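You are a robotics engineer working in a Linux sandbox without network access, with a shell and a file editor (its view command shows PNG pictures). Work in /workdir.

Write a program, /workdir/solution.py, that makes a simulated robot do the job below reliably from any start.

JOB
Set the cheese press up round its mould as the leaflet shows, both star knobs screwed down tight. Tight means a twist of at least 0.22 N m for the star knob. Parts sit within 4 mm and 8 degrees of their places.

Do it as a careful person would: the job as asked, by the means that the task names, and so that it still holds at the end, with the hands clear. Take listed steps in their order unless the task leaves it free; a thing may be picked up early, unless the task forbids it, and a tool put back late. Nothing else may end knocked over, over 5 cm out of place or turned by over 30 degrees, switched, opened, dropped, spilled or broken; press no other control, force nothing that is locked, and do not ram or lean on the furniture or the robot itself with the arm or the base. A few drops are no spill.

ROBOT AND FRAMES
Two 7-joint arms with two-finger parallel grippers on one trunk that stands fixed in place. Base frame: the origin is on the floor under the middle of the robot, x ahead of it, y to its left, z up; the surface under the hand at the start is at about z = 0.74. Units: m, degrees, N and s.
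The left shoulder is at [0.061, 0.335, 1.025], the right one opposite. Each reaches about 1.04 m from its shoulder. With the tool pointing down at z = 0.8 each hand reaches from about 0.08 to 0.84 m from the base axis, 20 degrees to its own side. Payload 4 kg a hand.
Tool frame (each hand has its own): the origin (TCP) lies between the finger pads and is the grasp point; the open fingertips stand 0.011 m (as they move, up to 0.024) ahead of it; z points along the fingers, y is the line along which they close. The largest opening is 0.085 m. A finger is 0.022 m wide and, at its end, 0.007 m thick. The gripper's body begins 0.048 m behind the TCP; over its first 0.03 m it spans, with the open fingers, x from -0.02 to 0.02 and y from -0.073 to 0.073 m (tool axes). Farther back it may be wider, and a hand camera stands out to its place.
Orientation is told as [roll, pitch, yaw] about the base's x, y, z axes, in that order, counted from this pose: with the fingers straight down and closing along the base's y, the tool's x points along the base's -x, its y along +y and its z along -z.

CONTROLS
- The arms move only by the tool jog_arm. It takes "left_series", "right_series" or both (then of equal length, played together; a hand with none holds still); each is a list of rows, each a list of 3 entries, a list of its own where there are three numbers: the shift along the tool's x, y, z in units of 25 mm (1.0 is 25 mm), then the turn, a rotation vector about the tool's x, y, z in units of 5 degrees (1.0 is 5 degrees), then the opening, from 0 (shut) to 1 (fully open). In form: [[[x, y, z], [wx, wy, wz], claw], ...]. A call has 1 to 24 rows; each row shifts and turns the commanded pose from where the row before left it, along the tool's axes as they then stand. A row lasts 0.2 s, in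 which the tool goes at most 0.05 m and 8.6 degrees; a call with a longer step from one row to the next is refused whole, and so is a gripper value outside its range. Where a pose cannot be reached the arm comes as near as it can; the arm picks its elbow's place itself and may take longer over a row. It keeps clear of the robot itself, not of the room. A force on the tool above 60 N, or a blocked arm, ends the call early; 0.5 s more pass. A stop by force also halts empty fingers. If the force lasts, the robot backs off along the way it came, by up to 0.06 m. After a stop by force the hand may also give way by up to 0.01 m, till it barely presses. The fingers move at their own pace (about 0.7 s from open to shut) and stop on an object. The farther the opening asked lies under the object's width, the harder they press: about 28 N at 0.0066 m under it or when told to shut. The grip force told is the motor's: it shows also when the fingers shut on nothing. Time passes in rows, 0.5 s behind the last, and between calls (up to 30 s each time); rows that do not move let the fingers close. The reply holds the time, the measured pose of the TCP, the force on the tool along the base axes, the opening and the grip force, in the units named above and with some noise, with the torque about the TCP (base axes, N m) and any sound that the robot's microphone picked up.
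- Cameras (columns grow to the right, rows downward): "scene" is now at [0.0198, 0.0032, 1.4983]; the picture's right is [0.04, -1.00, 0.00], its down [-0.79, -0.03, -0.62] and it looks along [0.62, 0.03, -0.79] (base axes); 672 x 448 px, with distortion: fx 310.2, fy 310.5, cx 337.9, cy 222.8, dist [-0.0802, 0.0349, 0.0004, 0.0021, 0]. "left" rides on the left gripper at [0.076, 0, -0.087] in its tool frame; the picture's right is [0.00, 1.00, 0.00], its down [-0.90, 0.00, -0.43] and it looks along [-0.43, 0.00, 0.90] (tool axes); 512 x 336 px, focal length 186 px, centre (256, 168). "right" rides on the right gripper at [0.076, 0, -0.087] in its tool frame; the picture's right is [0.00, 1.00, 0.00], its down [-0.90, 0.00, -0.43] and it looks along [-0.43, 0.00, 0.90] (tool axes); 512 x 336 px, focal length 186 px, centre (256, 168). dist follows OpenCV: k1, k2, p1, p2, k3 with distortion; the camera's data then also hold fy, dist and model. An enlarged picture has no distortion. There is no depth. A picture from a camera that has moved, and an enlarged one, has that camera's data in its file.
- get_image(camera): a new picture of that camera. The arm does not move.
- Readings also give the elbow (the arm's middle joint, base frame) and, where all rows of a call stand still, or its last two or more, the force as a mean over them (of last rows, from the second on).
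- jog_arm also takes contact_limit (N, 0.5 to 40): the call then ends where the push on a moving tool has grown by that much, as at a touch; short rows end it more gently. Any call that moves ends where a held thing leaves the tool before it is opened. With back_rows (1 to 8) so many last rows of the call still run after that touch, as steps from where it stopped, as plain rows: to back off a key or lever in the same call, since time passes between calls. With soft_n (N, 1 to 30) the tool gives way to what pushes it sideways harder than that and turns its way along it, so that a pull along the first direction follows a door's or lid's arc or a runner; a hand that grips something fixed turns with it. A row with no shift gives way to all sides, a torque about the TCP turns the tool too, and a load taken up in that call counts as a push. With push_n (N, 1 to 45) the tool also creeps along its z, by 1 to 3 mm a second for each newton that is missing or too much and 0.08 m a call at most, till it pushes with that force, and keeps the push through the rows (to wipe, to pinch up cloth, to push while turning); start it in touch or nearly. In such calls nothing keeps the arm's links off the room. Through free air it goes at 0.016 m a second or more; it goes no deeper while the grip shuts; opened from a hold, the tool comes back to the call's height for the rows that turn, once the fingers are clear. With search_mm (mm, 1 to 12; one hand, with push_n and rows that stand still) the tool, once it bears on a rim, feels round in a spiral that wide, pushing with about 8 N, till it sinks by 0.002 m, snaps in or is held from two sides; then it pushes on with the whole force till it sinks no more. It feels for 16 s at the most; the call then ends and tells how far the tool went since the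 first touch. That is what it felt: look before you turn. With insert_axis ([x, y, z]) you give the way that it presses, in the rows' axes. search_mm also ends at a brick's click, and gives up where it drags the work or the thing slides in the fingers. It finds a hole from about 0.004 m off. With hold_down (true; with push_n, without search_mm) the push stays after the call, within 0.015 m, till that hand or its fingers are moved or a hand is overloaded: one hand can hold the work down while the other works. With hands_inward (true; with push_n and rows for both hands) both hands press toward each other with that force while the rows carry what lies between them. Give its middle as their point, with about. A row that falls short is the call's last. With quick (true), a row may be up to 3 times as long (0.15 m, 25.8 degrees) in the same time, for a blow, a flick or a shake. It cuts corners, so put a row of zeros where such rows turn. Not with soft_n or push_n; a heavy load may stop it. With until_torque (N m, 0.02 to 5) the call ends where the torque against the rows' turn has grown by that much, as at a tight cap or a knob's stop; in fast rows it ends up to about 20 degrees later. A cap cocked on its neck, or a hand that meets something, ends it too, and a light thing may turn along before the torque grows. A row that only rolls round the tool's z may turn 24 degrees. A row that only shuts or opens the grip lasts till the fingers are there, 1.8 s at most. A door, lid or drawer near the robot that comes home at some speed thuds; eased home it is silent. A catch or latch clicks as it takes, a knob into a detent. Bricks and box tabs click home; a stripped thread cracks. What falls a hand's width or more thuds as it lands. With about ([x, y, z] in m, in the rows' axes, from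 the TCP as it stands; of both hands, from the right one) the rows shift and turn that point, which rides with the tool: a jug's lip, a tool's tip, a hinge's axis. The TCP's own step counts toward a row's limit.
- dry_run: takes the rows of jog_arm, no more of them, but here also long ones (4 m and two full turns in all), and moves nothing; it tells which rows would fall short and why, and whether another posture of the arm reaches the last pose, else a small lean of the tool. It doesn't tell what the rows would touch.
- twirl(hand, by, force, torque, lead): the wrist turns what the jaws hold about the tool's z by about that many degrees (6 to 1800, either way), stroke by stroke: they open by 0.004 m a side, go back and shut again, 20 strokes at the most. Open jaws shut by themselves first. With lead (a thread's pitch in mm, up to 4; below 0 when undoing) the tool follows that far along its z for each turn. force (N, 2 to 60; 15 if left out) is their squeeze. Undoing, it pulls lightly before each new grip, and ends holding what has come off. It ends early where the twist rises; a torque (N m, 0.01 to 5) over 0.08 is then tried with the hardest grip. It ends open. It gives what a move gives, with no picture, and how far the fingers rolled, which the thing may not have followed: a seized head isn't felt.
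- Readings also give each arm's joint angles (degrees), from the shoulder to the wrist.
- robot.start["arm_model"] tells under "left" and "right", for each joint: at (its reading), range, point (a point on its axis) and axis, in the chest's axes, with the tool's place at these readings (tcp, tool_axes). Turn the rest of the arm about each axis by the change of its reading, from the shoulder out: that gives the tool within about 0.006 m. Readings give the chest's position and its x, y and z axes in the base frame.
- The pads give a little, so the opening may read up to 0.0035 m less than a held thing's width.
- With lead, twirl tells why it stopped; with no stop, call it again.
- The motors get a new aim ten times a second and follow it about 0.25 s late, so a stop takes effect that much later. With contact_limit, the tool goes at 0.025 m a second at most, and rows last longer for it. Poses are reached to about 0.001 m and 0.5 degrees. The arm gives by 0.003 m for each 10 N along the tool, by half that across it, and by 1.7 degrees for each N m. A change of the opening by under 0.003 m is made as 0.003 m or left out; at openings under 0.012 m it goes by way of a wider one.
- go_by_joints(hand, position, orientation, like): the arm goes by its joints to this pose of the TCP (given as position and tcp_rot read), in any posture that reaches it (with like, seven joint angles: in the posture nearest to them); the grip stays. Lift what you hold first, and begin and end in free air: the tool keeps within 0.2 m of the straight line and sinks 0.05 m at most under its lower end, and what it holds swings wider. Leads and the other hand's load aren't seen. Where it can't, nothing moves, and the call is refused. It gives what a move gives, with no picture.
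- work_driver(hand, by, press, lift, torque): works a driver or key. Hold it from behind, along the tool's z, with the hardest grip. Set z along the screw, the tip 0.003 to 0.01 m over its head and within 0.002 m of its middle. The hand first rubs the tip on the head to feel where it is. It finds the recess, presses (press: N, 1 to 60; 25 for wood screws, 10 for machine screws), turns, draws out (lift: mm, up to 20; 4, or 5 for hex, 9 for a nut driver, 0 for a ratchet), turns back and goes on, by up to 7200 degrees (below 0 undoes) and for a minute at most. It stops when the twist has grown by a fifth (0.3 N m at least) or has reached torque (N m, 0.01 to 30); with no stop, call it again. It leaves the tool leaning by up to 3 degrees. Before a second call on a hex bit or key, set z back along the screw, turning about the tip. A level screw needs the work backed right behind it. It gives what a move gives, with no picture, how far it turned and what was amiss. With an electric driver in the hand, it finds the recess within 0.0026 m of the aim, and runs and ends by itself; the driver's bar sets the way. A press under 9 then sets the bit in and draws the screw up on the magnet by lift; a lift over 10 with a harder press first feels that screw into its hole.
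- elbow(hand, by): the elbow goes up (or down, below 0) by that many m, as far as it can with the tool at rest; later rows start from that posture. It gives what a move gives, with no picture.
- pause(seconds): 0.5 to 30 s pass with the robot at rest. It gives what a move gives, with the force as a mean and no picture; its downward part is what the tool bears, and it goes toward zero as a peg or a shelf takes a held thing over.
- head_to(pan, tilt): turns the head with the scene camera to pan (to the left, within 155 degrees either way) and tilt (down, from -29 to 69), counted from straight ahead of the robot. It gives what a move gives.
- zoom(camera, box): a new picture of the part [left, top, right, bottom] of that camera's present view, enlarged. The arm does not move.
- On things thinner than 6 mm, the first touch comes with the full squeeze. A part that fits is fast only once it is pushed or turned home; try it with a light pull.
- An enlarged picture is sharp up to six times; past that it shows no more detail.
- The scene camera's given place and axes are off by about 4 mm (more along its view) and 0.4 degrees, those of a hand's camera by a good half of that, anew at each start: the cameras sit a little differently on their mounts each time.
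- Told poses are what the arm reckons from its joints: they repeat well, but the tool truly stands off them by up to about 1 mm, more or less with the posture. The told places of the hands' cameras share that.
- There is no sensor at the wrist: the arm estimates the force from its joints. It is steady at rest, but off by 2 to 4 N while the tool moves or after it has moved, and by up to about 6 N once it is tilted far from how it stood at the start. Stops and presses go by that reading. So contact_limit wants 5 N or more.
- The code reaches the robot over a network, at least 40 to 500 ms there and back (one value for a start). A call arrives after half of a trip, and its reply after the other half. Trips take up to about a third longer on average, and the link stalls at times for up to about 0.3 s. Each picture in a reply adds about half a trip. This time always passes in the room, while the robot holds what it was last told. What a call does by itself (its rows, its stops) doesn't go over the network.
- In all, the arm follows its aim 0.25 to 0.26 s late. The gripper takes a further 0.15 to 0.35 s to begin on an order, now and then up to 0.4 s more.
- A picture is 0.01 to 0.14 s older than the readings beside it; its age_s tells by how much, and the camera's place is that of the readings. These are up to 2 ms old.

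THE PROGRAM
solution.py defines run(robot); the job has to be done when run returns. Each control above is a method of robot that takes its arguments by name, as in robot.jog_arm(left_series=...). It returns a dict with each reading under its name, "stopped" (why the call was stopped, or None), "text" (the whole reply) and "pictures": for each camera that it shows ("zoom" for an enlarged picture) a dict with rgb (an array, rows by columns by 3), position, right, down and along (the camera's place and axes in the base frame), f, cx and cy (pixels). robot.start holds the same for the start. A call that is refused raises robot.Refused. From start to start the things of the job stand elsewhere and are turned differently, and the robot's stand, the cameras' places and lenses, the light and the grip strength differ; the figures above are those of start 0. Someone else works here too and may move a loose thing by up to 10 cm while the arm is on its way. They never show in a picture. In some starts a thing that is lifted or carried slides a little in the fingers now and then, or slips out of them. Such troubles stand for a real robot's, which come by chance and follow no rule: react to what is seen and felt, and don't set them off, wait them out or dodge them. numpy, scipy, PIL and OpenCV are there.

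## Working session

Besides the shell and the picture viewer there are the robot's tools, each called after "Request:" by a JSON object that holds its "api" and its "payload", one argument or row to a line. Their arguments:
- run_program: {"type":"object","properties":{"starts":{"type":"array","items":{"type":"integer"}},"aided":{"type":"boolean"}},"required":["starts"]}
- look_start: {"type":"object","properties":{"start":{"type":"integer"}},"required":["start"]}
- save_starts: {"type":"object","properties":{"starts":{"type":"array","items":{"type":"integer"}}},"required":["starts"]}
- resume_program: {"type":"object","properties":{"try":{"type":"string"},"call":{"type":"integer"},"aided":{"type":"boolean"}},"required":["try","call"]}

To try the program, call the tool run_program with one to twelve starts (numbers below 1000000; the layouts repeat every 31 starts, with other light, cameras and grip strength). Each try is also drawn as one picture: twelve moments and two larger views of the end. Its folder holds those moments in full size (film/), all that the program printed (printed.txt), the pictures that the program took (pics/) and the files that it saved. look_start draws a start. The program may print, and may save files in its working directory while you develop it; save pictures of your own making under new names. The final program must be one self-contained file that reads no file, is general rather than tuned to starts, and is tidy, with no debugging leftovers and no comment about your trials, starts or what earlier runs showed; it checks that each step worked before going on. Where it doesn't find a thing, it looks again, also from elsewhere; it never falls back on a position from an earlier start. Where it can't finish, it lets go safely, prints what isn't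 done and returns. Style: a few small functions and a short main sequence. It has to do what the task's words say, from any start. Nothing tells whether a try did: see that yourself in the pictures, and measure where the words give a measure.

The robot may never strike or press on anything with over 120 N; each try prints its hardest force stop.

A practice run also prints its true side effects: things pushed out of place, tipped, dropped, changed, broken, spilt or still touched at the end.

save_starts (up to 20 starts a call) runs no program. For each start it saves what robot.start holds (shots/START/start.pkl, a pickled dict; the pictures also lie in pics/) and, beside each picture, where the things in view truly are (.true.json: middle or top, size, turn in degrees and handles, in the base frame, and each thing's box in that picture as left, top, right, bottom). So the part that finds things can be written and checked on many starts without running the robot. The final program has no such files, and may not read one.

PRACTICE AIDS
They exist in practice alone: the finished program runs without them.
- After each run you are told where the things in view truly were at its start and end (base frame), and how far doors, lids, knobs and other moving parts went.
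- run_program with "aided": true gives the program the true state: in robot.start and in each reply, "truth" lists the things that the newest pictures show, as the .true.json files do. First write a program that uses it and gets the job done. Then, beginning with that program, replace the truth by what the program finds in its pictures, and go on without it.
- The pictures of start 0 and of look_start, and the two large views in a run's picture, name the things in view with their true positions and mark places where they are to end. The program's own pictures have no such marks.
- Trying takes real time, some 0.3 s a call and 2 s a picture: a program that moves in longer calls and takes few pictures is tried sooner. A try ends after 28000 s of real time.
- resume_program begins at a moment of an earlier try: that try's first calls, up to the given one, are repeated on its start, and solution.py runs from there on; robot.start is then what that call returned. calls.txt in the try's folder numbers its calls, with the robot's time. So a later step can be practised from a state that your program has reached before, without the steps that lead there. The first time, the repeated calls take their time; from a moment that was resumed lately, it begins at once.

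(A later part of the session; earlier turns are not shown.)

```bash
cd /workdir; ls; ls dev; wc -l dev/*.py; cat dev/build.sh dev/st.sh
```

```text
dev
pics
runs
shots
solution.py
start0
a_geom.py
b_view.py
build.sh
c_fit.py
cal006.pkl
d_parts.py
e1.py
e2.py
e3.py
e_arm.py
f_plan.py
fitdims.py
h_job.py
lib0.py
meas.py
mont.py
st.sh
state.py
t.py
u.py
vm.py
x1.py
x2.py
y_aided.py
z_dev.py
  150 dev/a_geom.py
   85 dev/b_view.py
   80 dev/c_fit.py
  113 dev/d_parts.py
   24 dev/e1.py
   31 dev/e2.py
   31 dev/e3.py
  163 dev/e_arm.py
  111 dev/f_plan.py
   35 dev/fitdims.py
  211 dev/h_job.py
   53 dev/lib0.py
   36 dev/meas.py
   12 dev/mont.py
    2 dev/state.py
    6 dev/t.py
   22 dev/u.py
   12 dev/vm.py
   15 dev/x1.py
   20 dev/x2.py
   54 dev/y_aided.py
   36 dev/z_dev.py
 1302 total
#!/bin/bash
# usage: build.sh extra files...
cd /workdir/dev
cat a_geom.py b_view.py c_fit.py d_parts.py e_arm.py f_plan.py $(ls g_*.py 2>/dev/null) h_job.py z_dev.py "$@" > ../solution.py
#!/bin/bash
# st.sh run line : write dev/state.py with that saved state
f=$(ls -d /workdir/runs/$1*|head -1)/states.txt
echo "STATE = $(sed -n ${2}p $f)" > /workdir/dev/state.py
python3 -c "exec(open('/workdir/dev/state.py').read()); print('$f',STATE.get('tag'),'call',STATE.get('call'),'sim',STATE['sim'])"
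```

```bash
cd /workdir; cat dev/a_geom.py dev/b_view.py dev/c_fit.py
```

```text
"""Assembles the cheese press. Lengths are in mm, angles in degrees, poses are 4x4 matrices."""
from copy import copy
from dataclasses import dataclass
from functools import cache
from itertools import product

import cv2
import numpy as np
from scipy.spatial.transform import Rotation

X, Y, Z = np.eye(3)


# ---------------------------------------------------------------- poses

def unit(v):
    return v / np.maximum(np.linalg.norm(v, axis=-1, keepdims=True), 1e-9)


def frame(at=(0, 0, 0), axes=np.eye(3)):
    pose = np.eye(4)
    pose[:3, :3], pose[:3, 3] = axes, at
    return pose


def turn(vector):
    return frame(axes=Rotation.from_rotvec(vector, degrees=True).as_matrix())


def turn_of(pose):
    return Rotation.from_matrix(pose[:3, :3]).as_rotvec(degrees=True)


def inv(pose):
    return frame(-pose[:3, 3] @ pose[:3, :3], pose[:3, :3].T)


def apply(pose, points):
    return np.asarray(points, float) @ pose[:3, :3].T + pose[:3, 3]


def nudged(pose, shift=(0, 0, 0), vector=(0, 0, 0)):
    """The pose shifted, and turned about its own origin, along the outer axes."""
    return frame(pose[:3, 3] + shift, turn(vector)[:3, :3] @ pose[:3, :3])


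def raised(pose, height):
    return frame(pose[:3, 3] + height * Z, pose[:3, :3])


def difference(pose, other):
    """The shift and the turn that lead from the other pose to this one."""
    return np.r_[pose[:3, 3] - other[:3, 3], turn_of(pose @ inv(other))]


def angle(a, b):
    return np.degrees(np.arccos(np.clip(unit(a) @ unit(b), -1, 1)))


def heading(v):
    return np.degrees(np.arctan2(v[1], v[0]))


# ---------------------------------------------------------------- shapes

@dataclass
class Shape:
    """Edges are rows of (point, tangent, radius): with a radius, the outline of a round bar."""
    edges: np.ndarray
    distance: callable

    def __add__(self, other):
        return Shape(np.vstack([self.edges, other.edges]),
                     lambda p: np.minimum(self.distance(p), other.distance(p)))

    def placed(self, pose):
        edges = np.c_[apply(pose, self.edges[:, :3]), self.edges[:, 3:6] @ pose[:3, :3].T, self.edges[:, 6]]
        back = inv(pose)
        return Shape(edges, lambda p: self.distance(apply(back, p)))


def path(points, radius=0):
    middles, tangents = (points[1:] + points[:-1]) / 2, unit(np.diff(points, axis=0))
    return np.vstack([np.c_[middles, tangents, np.full(len(middles), r)] for r in {radius, -radius}])


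def line(a, b, radius=0, step=3):
    return path(np.linspace(a, b, 2 + int(np.linalg.norm(np.subtract(a, b)) / step)), radius)


def circle(radius, z, x=0, wave=lambda a: 1):
    a = np.radians(np.arange(-.5, 360))
    rows = path(np.c_[x + radius * wave(a) * np.cos(a), radius * wave(a) * np.sin(a), np.full(len(a), z)])
    return rows[::12 if radius < 7 else 6 if radius < 25 else 4]


def revolved(profile, wave=lambda a: 1):
    """A solid turned from a closed (radius, height) profile that runs outward along its underside first."""
    corners = np.array(profile, float)
    low = np.array([-4, corners[:, 1].min() - 4])
    high = corners.max(0) + 4
    mask = np.zeros(((high - low) * 8).astype(int)[::-1] + 1, np.uint8)
    drawn = np.where([True, False] & (corners == 0), low, corners)
    cv2.fillPoly(mask, [np.round((drawn - low) * 8).astype(np.int32)], 1)
    table = (cv2.distanceTransform(1 - mask, cv2.DIST_L2, 5) - cv2.distanceTransform(mask, cv2.DIST_L2, 5)) / 8

    def distance(p):
        r, z = np.hypot(p[..., 0], p[..., 1]) / wave(np.arctan2(p[..., 1], p[..., 0])), p[..., 2]
        near_r, near_z = np.minimum(r, high[0] - .2), np.clip(z, low[1], high[1] - .2)
        inner = table[((near_z - low[1]) * 8 + .5).astype(int), ((near_r - low[0]) * 8 + .5).astype(int)]
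        return inner + np.hypot(r - near_r, z - near_z)

    edges = [circle(r, z, wave=wave) for r, z in corners if r > 0]
    edges += [line((0, 0, z0), (0, 0, z1), r0, 1.5) for (r0, z0), (r1, z1) in zip(corners, corners[1:])
              if r0 == r1 and z1 > z0 + 4 and wave(0) == 1]
    return Shape(np.vstack(edges), distance)


def box(size, rounding=0):
    half = np.array(size) / 2
    corners = np.array(list(product((-1, 1), repeat=3))) * (half - rounding)
    edges = [line(a, b, rounding, 3 if np.abs(a - b).sum() < 40 else 6) for a, b in product(corners, corners)
             if (a != b).sum() == 1 and a.sum() < b.sum()]

    def distance(p):
        out = np.abs(p) - half + rounding
        return np.linalg.norm(np.maximum(out, 0), axis=-1) + np.minimum(out.max(-1), 0) - rounding

    return Shape(np.vstack(edges), distance)


def block(low, high, rounding=0):
    return box(np.subtract(high, low), rounding).placed(frame(np.add(low, high) / 2))


def with_edges(shape, *edges):
    return Shape(np.vstack([shape.edges, *edges]), shape.distance)


def coil(radius, wire, turns, heights):
    """A spring whose wire is at the given heights after the given numbers of turns."""
    t = np.linspace(0, turns[-1], int(24 * turns[-1]) + 1)
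    points = np.c_[radius * np.cos(2 * np.pi * t), radius * np.sin(2 * np.pi * t), np.interp(t, turns, heights)]

    def distance(p):
        laps = np.arctan2(p[..., 1], p[..., 0])[..., None] / (2 * np.pi) % 1 + np.arange(np.ceil(turns[-1]))
        gap = np.abs(np.interp(laps, turns, heights) - p[..., 2:]).min(-1)
        return np.hypot(np.hypot(p[..., 0], p[..., 1]) - radius, gap) - wire

    return Shape(path(points, wire), distance)


# ---------------------------------------------------------------- pictures

class View:
    """A picture with the pose of its camera, and whatever may stand in front of the things sought."""

    def __init__(self, picture, pose, screens=()):
        self.rgb, self.pose, self.screens = picture["rgb"], pose, screens
        self.f, self.centre = picture["f"], np.array([picture["cx"], picture["cy"]]) - .5
        tone = cv2.GaussianBlur(np.sqrt(self.rgb.astype(np.float32) + 8), (0, 0), 1)
        self.slope = [cv2.Sobel(tone, -1, 1, 0) / 8, cv2.Sobel(tone, -1, 0, 1) / 8]
        self.lines = self.thin_lines()

    def thin_lines(self):
        """For each pixel on an edge, the cosine and sine of twice its direction, times its clearness."""
        gx, gy = self.slope
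        both = np.dstack([(gx * gx - gy * gy).sum(2), 2 * (gx * gy).sum(2)])
        power = np.linalg.norm(both, axis=2)
        way = np.arctan2(both[..., 1], both[..., 0]) / 2
        step = np.dstack([np.cos(way), np.sin(way)])
        grid = np.dstack(np.meshgrid(np.arange(power.shape[1]), np.arange(power.shape[0])))
        ridge = (power >= sample(power, grid + step)) & (power > sample(power, grid - step))
        floor = .02 + 6 * np.percentile(power, 35)
        return (both * (ridge / (power + floor))[..., None]).astype(np.float32)

    def past(self, others, part):
        """The same view, knowing that the other parts may hide this one."""
        sight = np.linspace(part.middle, self.pose[:3, 3], 30)
        view = copy(self)
        view.screens = [*self.screens, *(o for o in others if o.distance(sight).min() < part.radius)]
        return view

    def project(self, points):
        q = apply(inv(self.pose), points)
        return q[..., :2] / np.maximum(q[..., 2:], 1) * self.f + self.centre

    def scale(self, point):
        """Pixels for each mm at that point."""
        return self.f / apply(inv(self.pose), point)[2]

    def on_level(self, pixels, z):
        rays = np.insert((np.asarray(pixels) - self.centre) / self.f, 2, 1, axis=-1) @ self.pose[:3, :3].T
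        return self.pose[:3, 3] + rays * (z - self.pose[2, 3]) / rays[..., 2:]

    def outline(self, shape, pose):
        """The shape's edge points that show in this picture, with their pixels and their normals there."""
        eye = apply(inv(pose), self.pose[:3, 3])
        points, tangents, radii = shape.edges[:, :3], shape.edges[:, 3:6], shape.edges[:, 6:]
        sight = eye - points
        side = unit(np.cross(tangents, sight))
        toward = np.cross(side, tangents)
        share = radii / np.maximum((toward * sight).sum(1, keepdims=True), 1.01 * np.abs(radii) + 1e-9)
        points = points + radii * (side * np.sqrt(1 - share ** 2) + toward * share)
        pixels = self.project(apply(pose, points))
        keep = ((pixels > 3) & (pixels < np.array(self.rgb.shape[1::-1]) - 4)).all(1)
        points, tangents, pixels = points[keep], tangents[keep], pixels[keep]
        rays = points[:, None] + unit(eye - points)[:, None] * np.geomspace(1, 110, 34)[:, None]
        keep = shape.distance(rays).min(1, initial=9) > -.25
        for screen in self.screens:
            keep[keep] = screen.distance(apply(pose, rays[keep])).min(1, initial=9) > .3
        points, pixels = points[keep], pixels[keep]
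        along = unit(self.project(apply(pose, points + .1 * tangents[keep])) - pixels)
        return apply(pose, points), pixels, along[:, ::-1] * (1, -1)

    def nearest_edges(self, pixels, normals, reach):
        """How far along each normal the best edge lies, and how clear it is."""
        steps = np.arange(-np.ceil(reach) - 1, np.ceil(reach) + 2)
        spots = pixels[:, None] + normals[:, None] * steps[:, None]
        along = normals[:, None, ::-1] * (1, -1)
        gx, gy = (sum(sample(g, spots + k * along) for k in (-2, 0, 2)) / 3 for g in self.slope)
        nx, ny = normals[:, None, :1], normals[:, None, 1:]
        across = np.linalg.norm(gx * nx + gy * ny, axis=2)
        slanted = np.linalg.norm(gx * ny - gy * nx, axis=2)[:, 1:-1]
        before, here, after = across[:, :-2], across[:, 1:-1], across[:, 2:]
        peak = (here >= before) & (here > after) & (here > 2 * slanted)
        offset = steps[1:-1] + np.where(peak, (before - after) / np.minimum(before - 2 * here + after, -1e-9) / 2, 0)
        clear = peak * here ** 2 / (here ** 2 + .15 ** 2)
        best = np.arange(len(pixels)), (clear * np.exp(-(offset / reach) ** 2)).argmax(1)
        return offset[best], clear[best]


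def sample(image, spots):
    spots = spots.astype(np.float32)
    return cv2.remap(image, spots[..., 0], spots[..., 1], cv2.INTER_LINEAR)


# ---------------------------------------------------------------- fitting shapes to pictures

def edge_equations(shape, pose, view, reach):
    """Weighted rows that tie a shift and a turn of the pose to the edges seen within reach mm."""
    points, pixels, normals = view.outline(shape, pose)
    if len(points) == 0:
        return np.zeros((0, 6)), np.zeros(0)
    reach = max(reach * view.scale(points.mean(0)), 1.5)
    offset, clear = view.nearest_edges(pixels, normals, reach)
    depth = apply(inv(view.pose), points)[:, 2:]
    pull = np.c_[normals * view.f, -(normals * (pixels - view.centre)).sum(1)] / depth @ view.pose[:3, :3].T
    rows = np.c_[pull, np.radians(np.cross(points - pose[:3, 3], pull))]
    weight = np.sqrt(clear) / (1 + (2.5 * offset / reach) ** 2) / (reach / 1.5)
    return rows * weight[:, None], offset * weight


def refine(shape, pose, views, stiffness, reaches=(2.5, 1.5, 1, .7, .5, .4, .3)):
    """Pull the pose onto the edges; the 6x6 stiffness holds it back toward where it began."""
    first = pose
    for reach in reaches:
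        moved = difference(pose, first)
        rows, offsets = zip(*(edge_equations(shape, pose, view, reach) for view in views))
        step = np.linalg.lstsq(np.vstack([*rows, stiffness]), np.concatenate([*offsets, -stiffness @ moved]))[0]
        pose = nudged(pose, step[:3], step[3:])
    return pose


def stiff(shifts, turns, axes=np.eye(3)):
    """Stiffness for the given spreads of shift and turn along the given axes."""
    spreads = np.r_[np.ones(3) * shifts, np.ones(3) * turns]
    return np.kron(np.eye(2), axes.T) / spreads[:, None]


def agreement(shape, pose, views):
    """The share of the shape's visible edges that the pictures show."""
    hits = [np.zeros(8)]
    for view in views:
        points, pixels, normals = view.outline(shape, pose)
        if len(points):
            slack = max(.3 * view.scale(points.mean(0)), 1)
            offset, clear = view.nearest_edges(pixels, normals, slack)
            hits.append(clear * np.exp(-(offset / slack) ** 2))
    return np.concatenate(hits).mean()


def search(shape, guesses, views, shifts, blur):
    """For each guessed pose, its best shift out of those given; the best matches come first."""
    fields, found = [], []
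    for view in views:
        shrink = min(1, 1.2 / (blur * view.scale(guesses[0][:3, 3])))
        small = cv2.resize(view.lines, None, fx=shrink, fy=shrink, interpolation=cv2.INTER_AREA)
        fields.append((cv2.GaussianBlur(small, (0, 0), 1.2) / shrink, shrink))
    for pose in guesses:
        total, count = np.zeros(len(shifts)), 8
        for view, (lines, shrink) in zip(views, fields):
            points, pixels, normals = view.outline(shape, pose)
            if len(points) == 0:
                continue
            keep = slice(None, None, 1 + len(points) // 160)
            spots = (view.project(points[keep] + shifts[:, None]) + .5) * shrink - .5
            nx, ny = normals[keep].T
            match = (sample(lines, spots) * np.c_[nx * nx - ny * ny, 2 * nx * ny].astype(np.float32)).sum(2)
            total += np.clip(match, -.1, .3).mean(1) * len(points)
            count += len(points)
        found.append((total.max() / count, nudged(pose, shifts[total.argmax()])))
    return [pose for _, pose in sorted(found, key=lambda f: -f[0])]


def grid(reach, step, axes=np.eye(3)):
    steps = [np.arange(-(r // step), r // step + 1) * step for r in reach]
    return np.array(list(product(*steps))) @ axes.T


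def locate(shape, guesses, views, shifts, stiffness, blur=1.2, tries=5):
    """The pose near one of the guesses that suits the pictures best, and its agreement."""
    poses = [refine(shape, pose, views, stiffness) for pose in search(shape, guesses, views, shifts, blur)[:tries]]
    scores = [agreement(shape, pose, views) for pose in poses]
    return poses[np.argmax(scores)], max(scores)
```

```bash
cd /workdir; cat dev/d_parts.py dev/e_arm.py
```

```text
# ---------------------------------------------------------------- the parts

TABLE, BOARD, ROD_X, ROD_TOP = 740, 750, 82.3, 168


@dataclass(eq=False)
class Part:
    """Grips are (cost, pose of the fingertips in the part); the part looks the same every spin degrees."""
    name: str
    shape: Shape
    width: float = 0
    grips: list = ()
    spin: int = 15
    pose: np.ndarray = None

    def __post_init__(self):
        points = self.shape.edges[:, :3]
        self.height = points[:, 2].max()
        self.radius = np.linalg.norm(points - self.height / 2 * Z, axis=1).max() + 2

    @property
    def middle(self):
        return apply(self.pose, self.height / 2 * Z)

    def distance(self, points):
        return self.shape.distance(apply(inv(self.pose), points))


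def pinches(low, shifts=(0,), leans=(0, 12, -12, 22, -22, 33, -33, 45, -45)):
    """Grips from above, leaning about the closing line, with the pads' lowest corner at the given height."""
    grips = []
    for lean, shift in product(leans, shifts):
        side = np.sign(lean) or 1
        corner = frame((side * (11 * (1 - abs(lean) / 45) + shift), 0, low)) @ turn(lean * Y) @ turn(180 * X)
        grips.append((abs(lean) / 15 + abs(shift) / 12, corner @ frame((-side * 11, 0, 0))))
    return grips


def star(depth):
    return lambda a: 1 - depth * (1 - np.cos(6 * a)) / 2


def make_base():
    rod = revolved([(0, 26), (3.85, 26), (3.85, 166.7), (3, ROD_TOP), (0, ROD_TOP)])
    ring = revolved([(46.5, 20), (50, 20), (50, 25), (48, 25), (46.5, 23.5)])
    plate = block((-105, -62, 0), (105, 62, 20), 2.3)
    return Part("base", plate + ring + rod.placed(frame(ROD_X * X)) + rod.placed(frame(-ROD_X * X)), spin=180)


def make_tray():
    shape = revolved([(0, 0), (44.6, 0), (52, 20), (49.3, 20), (42.4, 4.7), (38.4, 4.7), (38.4, 8.5),
                      (36.8, 8.5), (35.5, 4.7), (0, 4.7)])
    wall = frame((0, 46.4, 9.5)) @ turn(-22 * X)
    grips = [(cost, wall @ grip) for cost, grip in pinches(0, leans=(0, 12, -12, 22, -22))]
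    return Part("tray", shape, 3.5, grips)


def make_mould():
    return Part("mould", revolved([(0, 0), (35, 0), (35, 50), (32.45, 50), (32.45, 29.3), (0, 29.3)]), 70, pinches(27))


def make_follower():
    shape = revolved([(0, 0), (30, 0), (31, 1), (31, 7), (30, 8), (10, 8), (10, 30.6), (8.6, 32), (0, 32)])
    return Part("follower", shape, 20, pinches(15))


def make_pusher():
    shape = revolved([(0, 0), (19.4, 0), (20, .6), (20, 33.4), (19.4, 34), (0, 34)])
    return Part("pusher block", shape, 40, pinches(16))


def make_bar(name, height, middle):
    holes = [circle(r, z, x) for x, r in ((-ROD_X, 4.78), (0, middle), (ROD_X, 4.78)) for z in (0, height)]
    shape = with_edges(block((-102, -14, 0), (102, 14, height)), *holes)
    return Part(name, shape, 28, pinches(2, (0, 20, -20, 40, -40)), 180)


def make_cup():
    shape = revolved([(4.6, 0), (13.7, 0), (14, .3), (14, 10), (12.5, 10), (11.55, 9), (11.55, 4), (5.4, 4), (4.6, 3.1)])
    return Part("spring cup", shape, 28, pinches(1.7))


def make_spring():
    return Part("spring", coil(8.83, 2.05, [0, 1, 5, 6], [2.45, 3.2, 26.8, 27.7]), 21.8, pinches(9, (0, 7)))


def make_pin():
    shape = revolved([(0, 0), (2.9, 0), (3.8, .9), (3.8, 63.1), (2.9, 64), (0, 64)])
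    bands = [circle(3.8, z + side) for z in (46, 51, 56) for side in (-.8, .8)]
    return Part("pin", with_edges(shape, *bands), 7.6, pinches(42, (0, 12.5)))


def make_knob():
    grip = revolved([(4.28, 6.4), (16.7, 6.4), (18.1, 7.8), (18.1, 17.6), (16.7, 19), (4.28, 19)], star(.145))
    grip.edges = grip.edges[np.hypot(*grip.edges[:, :2].T) > 6]
    hub = revolved([(4.28, 0), (9, 0), (9, 6.4), (4.28, 6.4)])
    return Part("knob", with_edges(grip + hub, circle(9.8, 19, wave=star(.18)), circle(4.28, 19)), 31.5, pinches(6), 60)


def make_board():
    """The parts board with its rests, pegs and pin holder, and the table under it."""
    shape = block((-390, -150, 0), (390, 150, 10))
    for x, y in product((-55, 55), (62, 112)):
        shape += block((x - 3, y - 18, 10), (x + 3, y + 18, 18))
    for x, y, radius in ((-250, 20, 4), (250, 20, 4), (-190, 5, 10)):
        shape += revolved([(0, 10), (radius, 10), (radius, 24), (0, 24)]).placed(frame((x, y, 0)))
    return Part("board", shape + Shape(np.zeros((0, 7)), lambda p: p[..., 2]), spin=180)


def make_leaflet():
    return Part("leaflet", block((-210, -6, 0), (210, 6, 325)))


# ---------------------------------------------------------------- the arms

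MOUNT = frame((76, 0, -87)) @ turn(-25.4 * Y) @ turn(90 * Z)
UPPER_ARM, FOREARM, WRIST, OPEN = 420.8, 314.4, 309.5, 85


def fingertip(width):
    """How far the fingertips stand ahead of the TCP at that opening."""
    return np.sqrt(57.5 ** 2 - (width / 2 - 5.7) ** 2) - 33


@cache
def fingers(width):
    finger = block((-11, 0, -38), (11, 7, 0)) + block((-9, 7, -38), (9, 13, -11)) + block((-20, 0, -58), (20, 33, -38))
    link = block((-21, 7, -90), (21, width / 2 + 36, min(fingertip(width) - 50, -33)))
    finger = finger.placed(frame((0, width / 2, fingertip(width)))) + link
    return finger + finger.placed(turn(180 * Z)) + block((-24, -10, -90), (24, 10, -57))


@cache
def gripper(width):
    """The whole hand, with some room to spare round its body and its camera."""
    body = block((-45, -50, -150), (45, 50, -76), 12) + block((-54, -54, -370), (54, 54, -130), 30)
    return fingers(width) + body + block((40, -30, -130), (108, 30, -70), 8)


def open_pads():
    """The finger pads as the hand's camera sees them at the widest opening."""
    a = np.radians(np.arange(0, 91, 15))
    arc = 6.15 + 4.8 * np.c_[np.cos(a), np.sin(a)]
    edges = [line((6.15, 42.65, 6.15), (6.15, 49.3, 6.15), 4.8, .4), line((10.95, 44.2, -26.5), (10.95, 49.3, -26.5), 0, .4)]
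    for y in (42.65, 44.2, 49.3):
        edges.append(line((-6.15, y, 10.95), (6.15, y, 10.95), 0, 1))
        for side in (1, -1):
            edges += [path(np.c_[side * arc[:, 0], np.full(len(a), y), arc[:, 1]]),
                      line((side * 10.95, y, -26.5), (side * 10.95, y, 6.15), 0, 1.5)]
    slab = block((-10.95, 42.65, -26.5), (10.95, 49.3, 10.95))
    corners = block((-10.95, 0, -99), (10.95, 99, 10.95), 4.8)
    pad = Shape(np.vstack(edges), lambda p: np.maximum(slab.distance(p), corners.distance(p)))
    return pad + pad.placed(frame(axes=np.diag([1., -1, 1])))


def camera_pose(picture):
    axes = Rotation.from_matrix(np.transpose([picture[key] for key in ("right", "down", "along")]))
    return frame(np.array(picture["position"]) * 1000, axes.as_matrix())


def zoom(robot, camera, lens, point, radius):
    """An enlarged picture round a point that is given in the camera's axes."""
    size = np.array(lens["rgb"].shape[1::-1])
    scale = lens["f"] / max(point[2], 1)
    half = size * np.clip(radius * scale / size[1], 1 / 12, 1 / 2)
    middle = np.clip(point[:2] * scale + (lens["cx"], lens["cy"]), half, size - half)
    return robot.zoom(camera=camera, box=np.r_[middle - half, middle + half].tolist())["pictures"]["zoom"]


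def swing(pose):
    """The turn that leans the tool from pointing straight down."""
    return unit(np.cross(-Z, pose[:3, 2])) * angle(-Z, pose[:3, 2])


def hand_pose(position, lean, twist):
    return frame(position) @ turn(lean) @ turn(twist * Z) @ turn(180 * X)


class Arm:
    def __init__(self, robot, name, side):
        self.robot, self.name, self.side = robot, name, side
        self.shoulder = np.array([61, 335 * side, 1025])
        self.width, self.mount, self.load, self.hold = OPEN, MOUNT, None, None
        self.read(robot.start)
        self.lens = robot.start["pictures"][name]
        self.lens_offset = difference(camera_pose(self.lens), self.pose @ MOUNT)[:3]

    def read(self, reply):
        axes = Rotation.from_euler("xyz", reply[self.name + "_tcp_rot"], degrees=True).as_matrix()
        self.pose = frame(np.array(reply[self.name + "_position"]) * 1000, axes) @ turn(180 * Y)
        self.opening = reply[self.name + "_opening"] * 1000
        self.force = np.array(reply[self.name + "_contact_force"])
        self.moment = np.array(reply[self.name + "_moment"])

    def call(self, control, **arguments):
        reply = getattr(self.robot, control)(**arguments)
        self.read(reply)
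        dev_call(self, control, arguments, reply)  #DEV
        return reply

    def strain(self, pose):
        """Near zero where the arm is at ease, infinite where it cannot go."""
        wrist = apply(pose, -WRIST * Z) - self.shoulder
        span, along = np.linalg.norm(wrist), unit(wrist)
        if not 310 < span < 724:
            return np.inf
        share = (UPPER_ARM ** 2 - FOREARM ** 2 + span ** 2) / (2 * span)
        elbow = share * along + np.sqrt(UPPER_ARM ** 2 - share ** 2) * unit(Z - along * along[2])
        forearm = (wrist - elbow) @ pose[:3, :3]
        bend, roll, lean = angle(forearm, Z), abs(heading(forearm)), angle(pose[:3, 2], -Z)
        across = -self.side * (wrist[1] + self.shoulder[1])
        if not 15 < bend < 112 or roll > 155 or lean > 58 or across > 200:
            return np.inf
        excess = np.array([(span - 680) / 20, (380 - span) / 50, (bend - 100) / 8, (35 - bend) / 10,
                           (roll - 110) / 35, (lean - 20) / 25, across / 100])
        return (np.maximum(excess, 0) ** 2).sum()

    def twist(self, pose):
        """The camera's heading round the tool, counted so that it never passes the wrist's stop."""
        outward = heading(pose[:3, 3] - self.shoulder)
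        return outward + (heading((turn(-swing(pose)) @ pose)[:3, 0]) - outward + 180) % 360 - 180

    def route(self, corners, step=30):
        """The poses, one for each row, on straight lines through the corners."""
        poses = []
        for ends in zip(corners, corners[1:]):
            first, last = (np.r_[pose[:3, 3], swing(pose), self.twist(pose)] for pose in ends)
            shift, lean, twist = (np.linalg.norm(change) for change in np.split(last - first, [3, 6]))
            count = int(np.ceil(max(shift / step, (lean + twist) / 8)))
            poses += [hand_pose(v[:3], v[3:6], v[6]) for v in np.linspace(first, last, count + 1)[1:]]
        return poses

    def rows(self, poses):
        steps = [inv(a) @ b for a, b in zip([self.pose, *poses], poses)]
        return [[(step[:3, 3] / 25).tolist(), (turn_of(step) / 5).tolist(), self.width / OPEN] for step in steps]

    def follow(self, poses, **options):
        """True if nothing stopped the arm."""
        rows = self.rows(poses)
        return not any(self.call("jog_arm", **{self.name + "_series": rows[i:i + 24]}, **options)["stopped"]
                       for i in range(0, len(rows), 24))

    def move(self, goal, step=30, **options):
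        return self.follow(self.route([self.pose, goal], step) + [goal], **options)

    def settle(self, goal):
        """Close in on a near pose until the readings agree with it."""
        for _ in range(4):
            error = difference(self.pose, goal)
            note("    settle", error)  #DEV
            if np.linalg.norm(error[:3]) < .25 and np.linalg.norm(error[3:]) < .2:
                return
            self.move(goal, 8)

    def grip(self, width):
        self.width = float(np.clip(width, 0, OPEN))
        self.follow([self.pose] * 4)

    def calibrate(self):
        """Find how the camera sits on its mount from the look of the open fingers; true if they were seen."""
        points = apply(inv(MOUNT), [(0, -45, -3), (0, 45, -3)])
        views = [View(zoom(self.robot, self.name, self.lens, point, 25), MOUNT) for point in points]
        pose, score = locate(open_pads(), [np.eye(4)], views, grid((8, 8, 8), 1), stiff(5, .1), 1)
        note("calibrated", self.name, score, difference(inv(pose) @ MOUNT, MOUNT))  #DEV
        self.mount = inv(pose) @ MOUNT
        return score > .55

    def look(self, point, radius):
        picture = zoom(self.robot, self.name, self.lens, apply(inv(self.pose @ self.mount), point), radius)
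        tool = nudged(camera_pose(picture), -self.lens_offset) @ inv(MOUNT)
        view = View(picture, tool @ self.mount, [fingers(round(self.opening)).placed(tool)])
        view.tool = tool
        view.opening = self.opening  #DEV
        return view
```

```bash
cd /workdir; cat dev/f_plan.py dev/h_job.py
```

```text
# ---------------------------------------------------------------- planning

def gaps(shape, pose, parts):
    """The room between the shape at that pose and each of the parts near it."""
    found = [99]
    for part in parts:
        into = inv(part.pose) @ pose
        if shape.distance(apply(inv(pose), part.middle)) < part.radius + 20:
            found.append(min(part.shape.distance(apply(into, shape.edges[::2, :3])).min(),
                             shape.distance(apply(inv(into), part.shape.edges[::2, :3])).min()))
    return np.array(found)


def crowding(width, pose, parts):
    room = gaps(gripper(width), pose, parts)
    return np.inf if room.min() < .6 else (np.maximum(1 - room / 10, 0) ** 2).sum() * 2


def backed_off(pose, distance):
    """The tool drawn back upward in the plane of its pads."""
    return nudged(pose, distance * unit(Z - pose[:3, 1] * pose[2, 1]))


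def opened(part):
    return min(part.width + 13, OPEN)


def cheapest(options, extra, bound=np.inf):
    """The (cost, choice) with the lowest cost once the costly extra(choice) is added."""
    best = bound, None
    for cost, choice in sorted(options, key=lambda option: option[0]):
        if cost >= best[0]:
            break
        best = min(best, (cost + extra(choice), choice), key=lambda option: option[0])
    return best


def best_spin(arm, part, pose, grip, rise, others, bound=np.inf):
    """The cheapest tool pose for this grip on the part at that pose, with room to rise."""
    def extra(tool):
        cost = max(crowding(width, tool, others) for width in (part.width, opened(part)))
        return cost if cost == np.inf else cost + max(crowding(opened(part), backed_off(tool, height), others)
                                                      for height in np.arange(20, rise, 20))

    tools = [pose @ turn(spin * Z) @ grip @ frame(-fingertip(part.width) * Z) for spin in range(0, 360, part.spin)]
    return cheapest([(arm.strain(tool) + arm.strain(raised(tool, rise)), tool) for tool in tools], extra, bound)


def plan_carry(arms, part, seat, rise, others):
    """The arm and the tool poses with which to take the part and to put it on its seat."""
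    best = np.inf, None
    for (cost, grip), arm in product(sorted(part.grips, key=lambda g: g[0]), arms):
        cost += max(-arm.side * part.pose[1, 3], 0) / 100
        taking, take = best_spin(arm, part, part.pose, grip, 45, others, best[0] - cost)
        if take is not None:
            putting, put = best_spin(arm, part, seat, grip, rise, others, best[0] - cost - taking)
            if put is not None:
                best = cost + taking + putting, (arm, take, put)
    note("plan", part.name, best[0], best[1] and (best[1][0].name, angle(best[1][1][:3, 2], -Z), best[1][0].twist(best[1][1]), best[1][0].twist(best[1][2])))  #DEV
    return best[1]


def within_reach(arm, pose):
    wrist = apply(pose, -WRIST * Z) - arm.shoulder
    return nudged(pose, -unit(wrist) * max(np.linalg.norm(wrist) - 723, 0))


def travel(arm, goal, others):
    """Go to the goal over the lowest level that is clear of everything."""
    shape = gripper(round(max(arm.width, arm.opening)))
    if arm.load:
        shape += arm.load.shape.placed(arm.hold)
    ends = arm.pose, goal
    wanted = min(20, *(gaps(shape, end, others).min() - 2 for end in ends))
    best = -np.inf, None
    for level in np.arange(min(end[2, 3] for end in ends), 1150, 30):
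        corners = [arm.pose, *(raised(end, max(level - end[2, 3], 0)) for end in ends), goal]
        poses = [within_reach(arm, pose) for pose in arm.route(corners, 25)] + [goal]
        room = min(gaps(shape, pose, others).min() for pose in poses)
        best = max(best, (room, poses), key=lambda option: option[0])
        if room >= wanted:
            break
    return arm.follow(best[1] + [goal] * 2)


def viewpoints(arm, part, others, count, apart):
    """Tool poses whose camera sees the part aslant, twisted so far apart from each other."""
    middle, twists = part.middle, []
    outward = unit((middle - arm.shoulder) * (1, 1, 0))
    poses = [hand_pose(middle, lean * np.cross(outward, Z), twist) @ frame(-(part.radius * .7 + back) * Z)
             for lean, twist, back in product((0, 15, 30, 45), range(0, 360, 20), (55, 85, 130))]

    def sight(pose):
        return (pose @ MOUNT)[:3, 3] - middle

    def hindrance(pose):
        ray = middle + np.linspace(.15, 1, 30)[:, None] * sight(pose)
        if gaps(gripper(OPEN), pose, [part, *others]).min() < 18:
            return np.inf
        return sum(5 for other in others if other.distance(ray).min() < 8)

    for _ in range(count):
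        options = [(arm.strain(pose) + abs(arm.twist(pose) - arm.twist(arm.pose)) / 200 + np.linalg.norm(sight(pose)) / 40
                    + angle(pose[:3, 2], -Z) / 50, pose) for pose in poses
                   if 19 < angle(sight(pose), Z) < 55 and all(abs(arm.twist(pose) - twist) > apart for twist in twists)]
        pose = cheapest(options, hindrance)[1]
        if pose is not None:
            twists.append(arm.twist(pose))
            yield pose


# ---------------------------------------------------------------- the job

class Trouble(Exception):
    """A step did not go as meant."""


@dataclass
class Step:
    """The part goes at x along the host, z above the base's underside, through a mouth at that height."""
    part: Part
    host: Part
    x: float
    z: float
    mouth: float

    def seat(self, base):
        x, y, _ = apply(self.host.pose, self.x * X)
        return frame((x, y, base.pose[2, 3] + self.z)) @ turn(heading(base.pose[:3, 0]) * Z)


class Bench:
    def __init__(self, robot):
        self.robot = robot
        self.arms = Arm(robot, "left", 1), Arm(robot, "right", -1)
        self.board, self.leaflet, self.base = make_board(), make_leaflet(), make_base()
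        base, tray, mould, follower = self.base, make_tray(), make_mould(), make_follower()
        pale = make_bar("pale bar", 14, 4.37)
        self.steps = [Step(tray, base, 0, 20, 25), Step(mould, tray, 0, 24.8, 28.5),
                      Step(follower, mould, 0, 54.3, 74.8), Step(make_pusher(), follower, 0, 62.5, 86.3),
                      Step(pale, base, 0, 96.5, ROD_TOP),
                      *(Step(make_cup(), base, x, 110.5, ROD_TOP) for x in (ROD_X, -ROD_X)),
                      *(Step(make_spring(), base, x, 114.5, ROD_TOP) for x in (ROD_X, -ROD_X)),
                      Step(make_pin(), pale, 0, 96.5, 110.5),
                      Step(make_bar("dark bar", 12, 5), base, 0, 144.5, ROD_TOP),
                      *(Step(make_knob(), base, x, ROD_TOP - 1, ROD_TOP) for x in (ROD_X, -ROD_X))]
        self.things = [self.board, self.leaflet, base, *(step.part for step in self.steps)]
        self.seated, self.working = [], None

    def others(self, *skipped):
        return [thing for thing in self.things if thing.pose is not None and thing not in skipped]

    def use(self, arm):
        """Send the arm that worked last out of the way, unless it is this one."""
        if self.working not in (arm, None):
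            travel(self.working, parked(self.working), self.others())
        self.working = arm

    def shift_base(self, pose):
        for part in self.seated:
            part.pose = pose @ inv(self.base.pose) @ part.pose
        self.base.pose = pose


def parked(arm):
    return hand_pose((300, 600 * arm.side, 1050), (0, 0, 0), -60 * arm.side)


def unfold(arm):
    """Bring the arm into its working posture, out of the head's view."""
    arm.move(raised(arm.pose, max(1080 - arm.pose[2, 3], 0)))
    arm.call("go_by_joints", hand=arm.name, position=[.3, .6 * arm.side, 1.05], orientation=[0, 0, 90 * arm.side],
             like=[-40, 35, -35, 95, 20, 60, 90])


def views_of(bench, arm, part, count, apart):
    bench.use(arm)
    views = []
    for pose in viewpoints(arm, part, bench.others(part), count, apart):
        travel(arm, pose, bench.others())
        views.append(arm.look(part.middle, part.radius * .8 + 18).past(bench.others(part, bench.board), part))
    return views


def turned_about_middle(part, vector):
    return frame(part.middle) @ turn(vector) @ frame(-part.middle) @ part.pose


def bedded(pose):
    """The pose set exactly flat on the board or the table, if it nearly is."""
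    for level in (TABLE, BOARD, BOARD + 8):
        if abs(pose[2, 3] - level) < 2.5 and angle(pose[:3, 2], Z) < 2.5:
            return frame((*pose[:2, 3], level)) @ turn(heading(pose[:3, 0]) * Z)
    return pose


def inspect(bench, arm, part):
    """Measure a loose part from close by."""
    views = views_of(bench, arm, part, 2, 75)
    spins = {"knob": range(0, 60, 12), "spring": range(0, 360, 30)}.get(part.name, [0])
    guesses = [part.pose @ turn(spin * Z) for spin in spins]
    pose, score = locate(part.shape, guesses, views, grid((8, 8, 3), 1), stiff(10, (10, 10, 5)))
    note("inspect", part.name, score, pose[:3, 3], turn_of(pose @ inv(part.pose)))  #DEV
    dev_shot("see " + part.name, views, [(part.shape, pose)])  #DEV
    part.pose = bedded(pose)


def plan(bench, step, arms):
    part = step.part
    found = plan_carry(arms, part, step.seat(bench.base), step.mouth - step.z + 30, bench.others(part))
    if found is None:
        raise Trouble("no way to carry the " + part.name)
    return found


def take(bench, arm, part, tool):
    arm.width = opened(part)
    travel(arm, backed_off(tool, 35), bench.others())
    if not arm.move(tool, 4, contact_limit=8):
        raise Trouble("the fingers met something")
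    arm.settle(tool)
    arm.grip(part.width - 8)
    note("grip", part.name, arm.opening, arm.force)  #DEV
    arm.load, arm.hold = part, inv(tool) @ part.pose
    arm.move(raised(tool, 40), 10)


def measure_load(arm):
    """Find how the part sits between the fingers."""
    part, pinch = arm.load, frame((fingertip(arm.load.width) - 7) * Z)
    part.pose = arm.pose @ arm.hold
    spots = [(part.middle, part.radius + 7)]
    if part.spin == 180:
        spots = [(apply(part.pose, (x, 0, 10)), 32) for x in (0, 80 * np.sign(arm.hold[0, 0]))]
    views = [arm.look(*spot) for spot in spots]
    tool = views[0].tool
    shape, axes = part.shape.placed(inv(pinch) @ arm.hold), tool[:3, :3]
    guesses = [tool @ pinch @ turn((x, y, 0)) for x, y in product((0, 6) if part.name == "tray" else (0,), (0, -4, 4))]
    pose, score = locate(shape, guesses, views, grid((4, 0, 4), .7, axes), stiff((1, .1, .3), (.7, 1, .7), axes))
    note("held", part.name, score, difference(inv(tool @ pinch) @ pose, np.eye(4)), arm.opening)  #DEV
    dev_shot("held " + part.name, views, [(shape, pose)])  #DEV
    arm.hold = inv(tool) @ pose @ inv(pinch) @ arm.hold
    part.pose = tool @ arm.hold


def measure_host(bench, arm, step):
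    """Find the place that the held part is to go to."""
    host = step.host
    spots = [((0, 0, 20), 110) if host is bench.base else ((0, 0, min(host.height, 20)), max(1.3 * step.part.radius, 36))]
    if step.mouth == ROD_TOP:
        near = ROD_X * np.sign(apply(inv(host.pose) @ arm.pose, 76 * X)[0])
        spots.append(((step.x or near, 0, ROD_TOP - 10), 26))
    views = [arm.look(apply(host.pose, spot), radius).past(bench.others(host, bench.board), host) for spot, radius in spots]
    pose, score = locate(host.shape, [host.pose], views, grid((5, 5, 0), .6), stiff((5, 5, .02), (.01, .01, 1 if host is bench.base else .01)))
    note("host", host.name, score, difference(pose, host.pose), apply(inv(bench.base.pose), pose[:3, 3]))  #DEV
    dev_shot("host " + host.name, views, [(host.shape, pose)])  #DEV
    if host is bench.base:
        bench.shift_base(pose)
    host.pose = pose


def measure_seated(bench, arm, part):
    view = arm.look(part.middle, part.radius * .8 + 14).past(bench.others(part, bench.board), part)
    pose, score = locate(part.shape, [part.pose], [view], grid((5, 5, 3), .8), stiff(3, 2))
    note("seated", part.name, score, difference(pose, part.pose), apply(inv(bench.base.pose), pose[:3, 3]), angle(pose[:3, 2], Z))  #DEV
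    dev_shot("seated " + part.name, [view], [(part.shape, pose)])  #DEV
    return pose


def aimed(arm, tool, seat):
    """The tool pose near this one that puts the load exactly on the seat."""
    held = tool @ arm.hold
    tool = turn(unit(np.cross(held[:3, 2], seat[:3, 2])) * angle(held[:3, 2], seat[:3, 2])) @ tool
    if arm.load.spin == 180:
        tool = turn(((heading(seat[:3, 0]) - heading((tool @ arm.hold)[:3, 0]) + 90) % 180 - 90) * Z) @ tool
    return nudged(tool, seat[:3, 3] - (tool @ arm.hold)[:3, 3])


def lower(arm, goal, mouth):
    """Lower the load through a mouth that lies so far above the goal; gives the height where it was stopped."""
    arm.follow(arm.route([arm.pose, raised(goal, mouth + 20), raised(goal, mouth + 4)], 12) + [raised(goal, mouth + 4)])
    arm.settle(raised(goal, mouth + 4))
    heights = [mouth + 3]
    while heights[-1] > -5:
        near = min(abs(heights[-1] - mouth), abs(heights[-1]))
        heights.append(heights[-1] - (1 if near < 5 else 4))
    f0 = arm.force  #DEV
    arm.follow([raised(goal, height) for height in heights], contact_limit=6)
    note("lowered", difference(arm.pose, goal), f0, arm.force, arm.moment)  #DEV
    return arm.pose[2, 3] - goal[2, 3]


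def put(bench, arm, step, tool):
    part, mouth = step.part, step.mouth - step.z
    hover = raised(tool, mouth + 28)
    if step.mouth == ROD_TOP:
        hover = nudged(hover, -35 * X if part.spin == 180 else -15 * unit(tool[:3, 0] * (1, 1, 0)))
    travel(arm, hover, bench.others(part))
    measure_load(arm)
    measure_host(bench, arm, step)
    goal = aimed(arm, tool, step.seat(bench.base))
    if part.name == "knob": arm.goal = goal; return  #DEV
    left = lower(arm, goal, mouth)
    if left > 12:
        raise Trouble("the " + part.name + " does not go in")
    part.pose = arm.pose @ arm.hold
    arm.grip(opened(part))
    arm.load = None
    bench.seated.append(part)
    clear = backed_off(arm.pose, 25)
    arm.follow(arm.route([arm.pose, clear], 6) + arm.route([clear, raised(clear, 25)], 13) + [raised(clear, 25)] * 2)
    part.pose = measure_seated(bench, arm, part)


def do_step(bench, step):
    arm = plan(bench, step, bench.arms)[0]
    inspect(bench, arm, step.part)
    arm, taking, putting = plan(bench, step, [arm])
    take(bench, arm, step.part, taking)
    put(bench, arm, step, putting)
```

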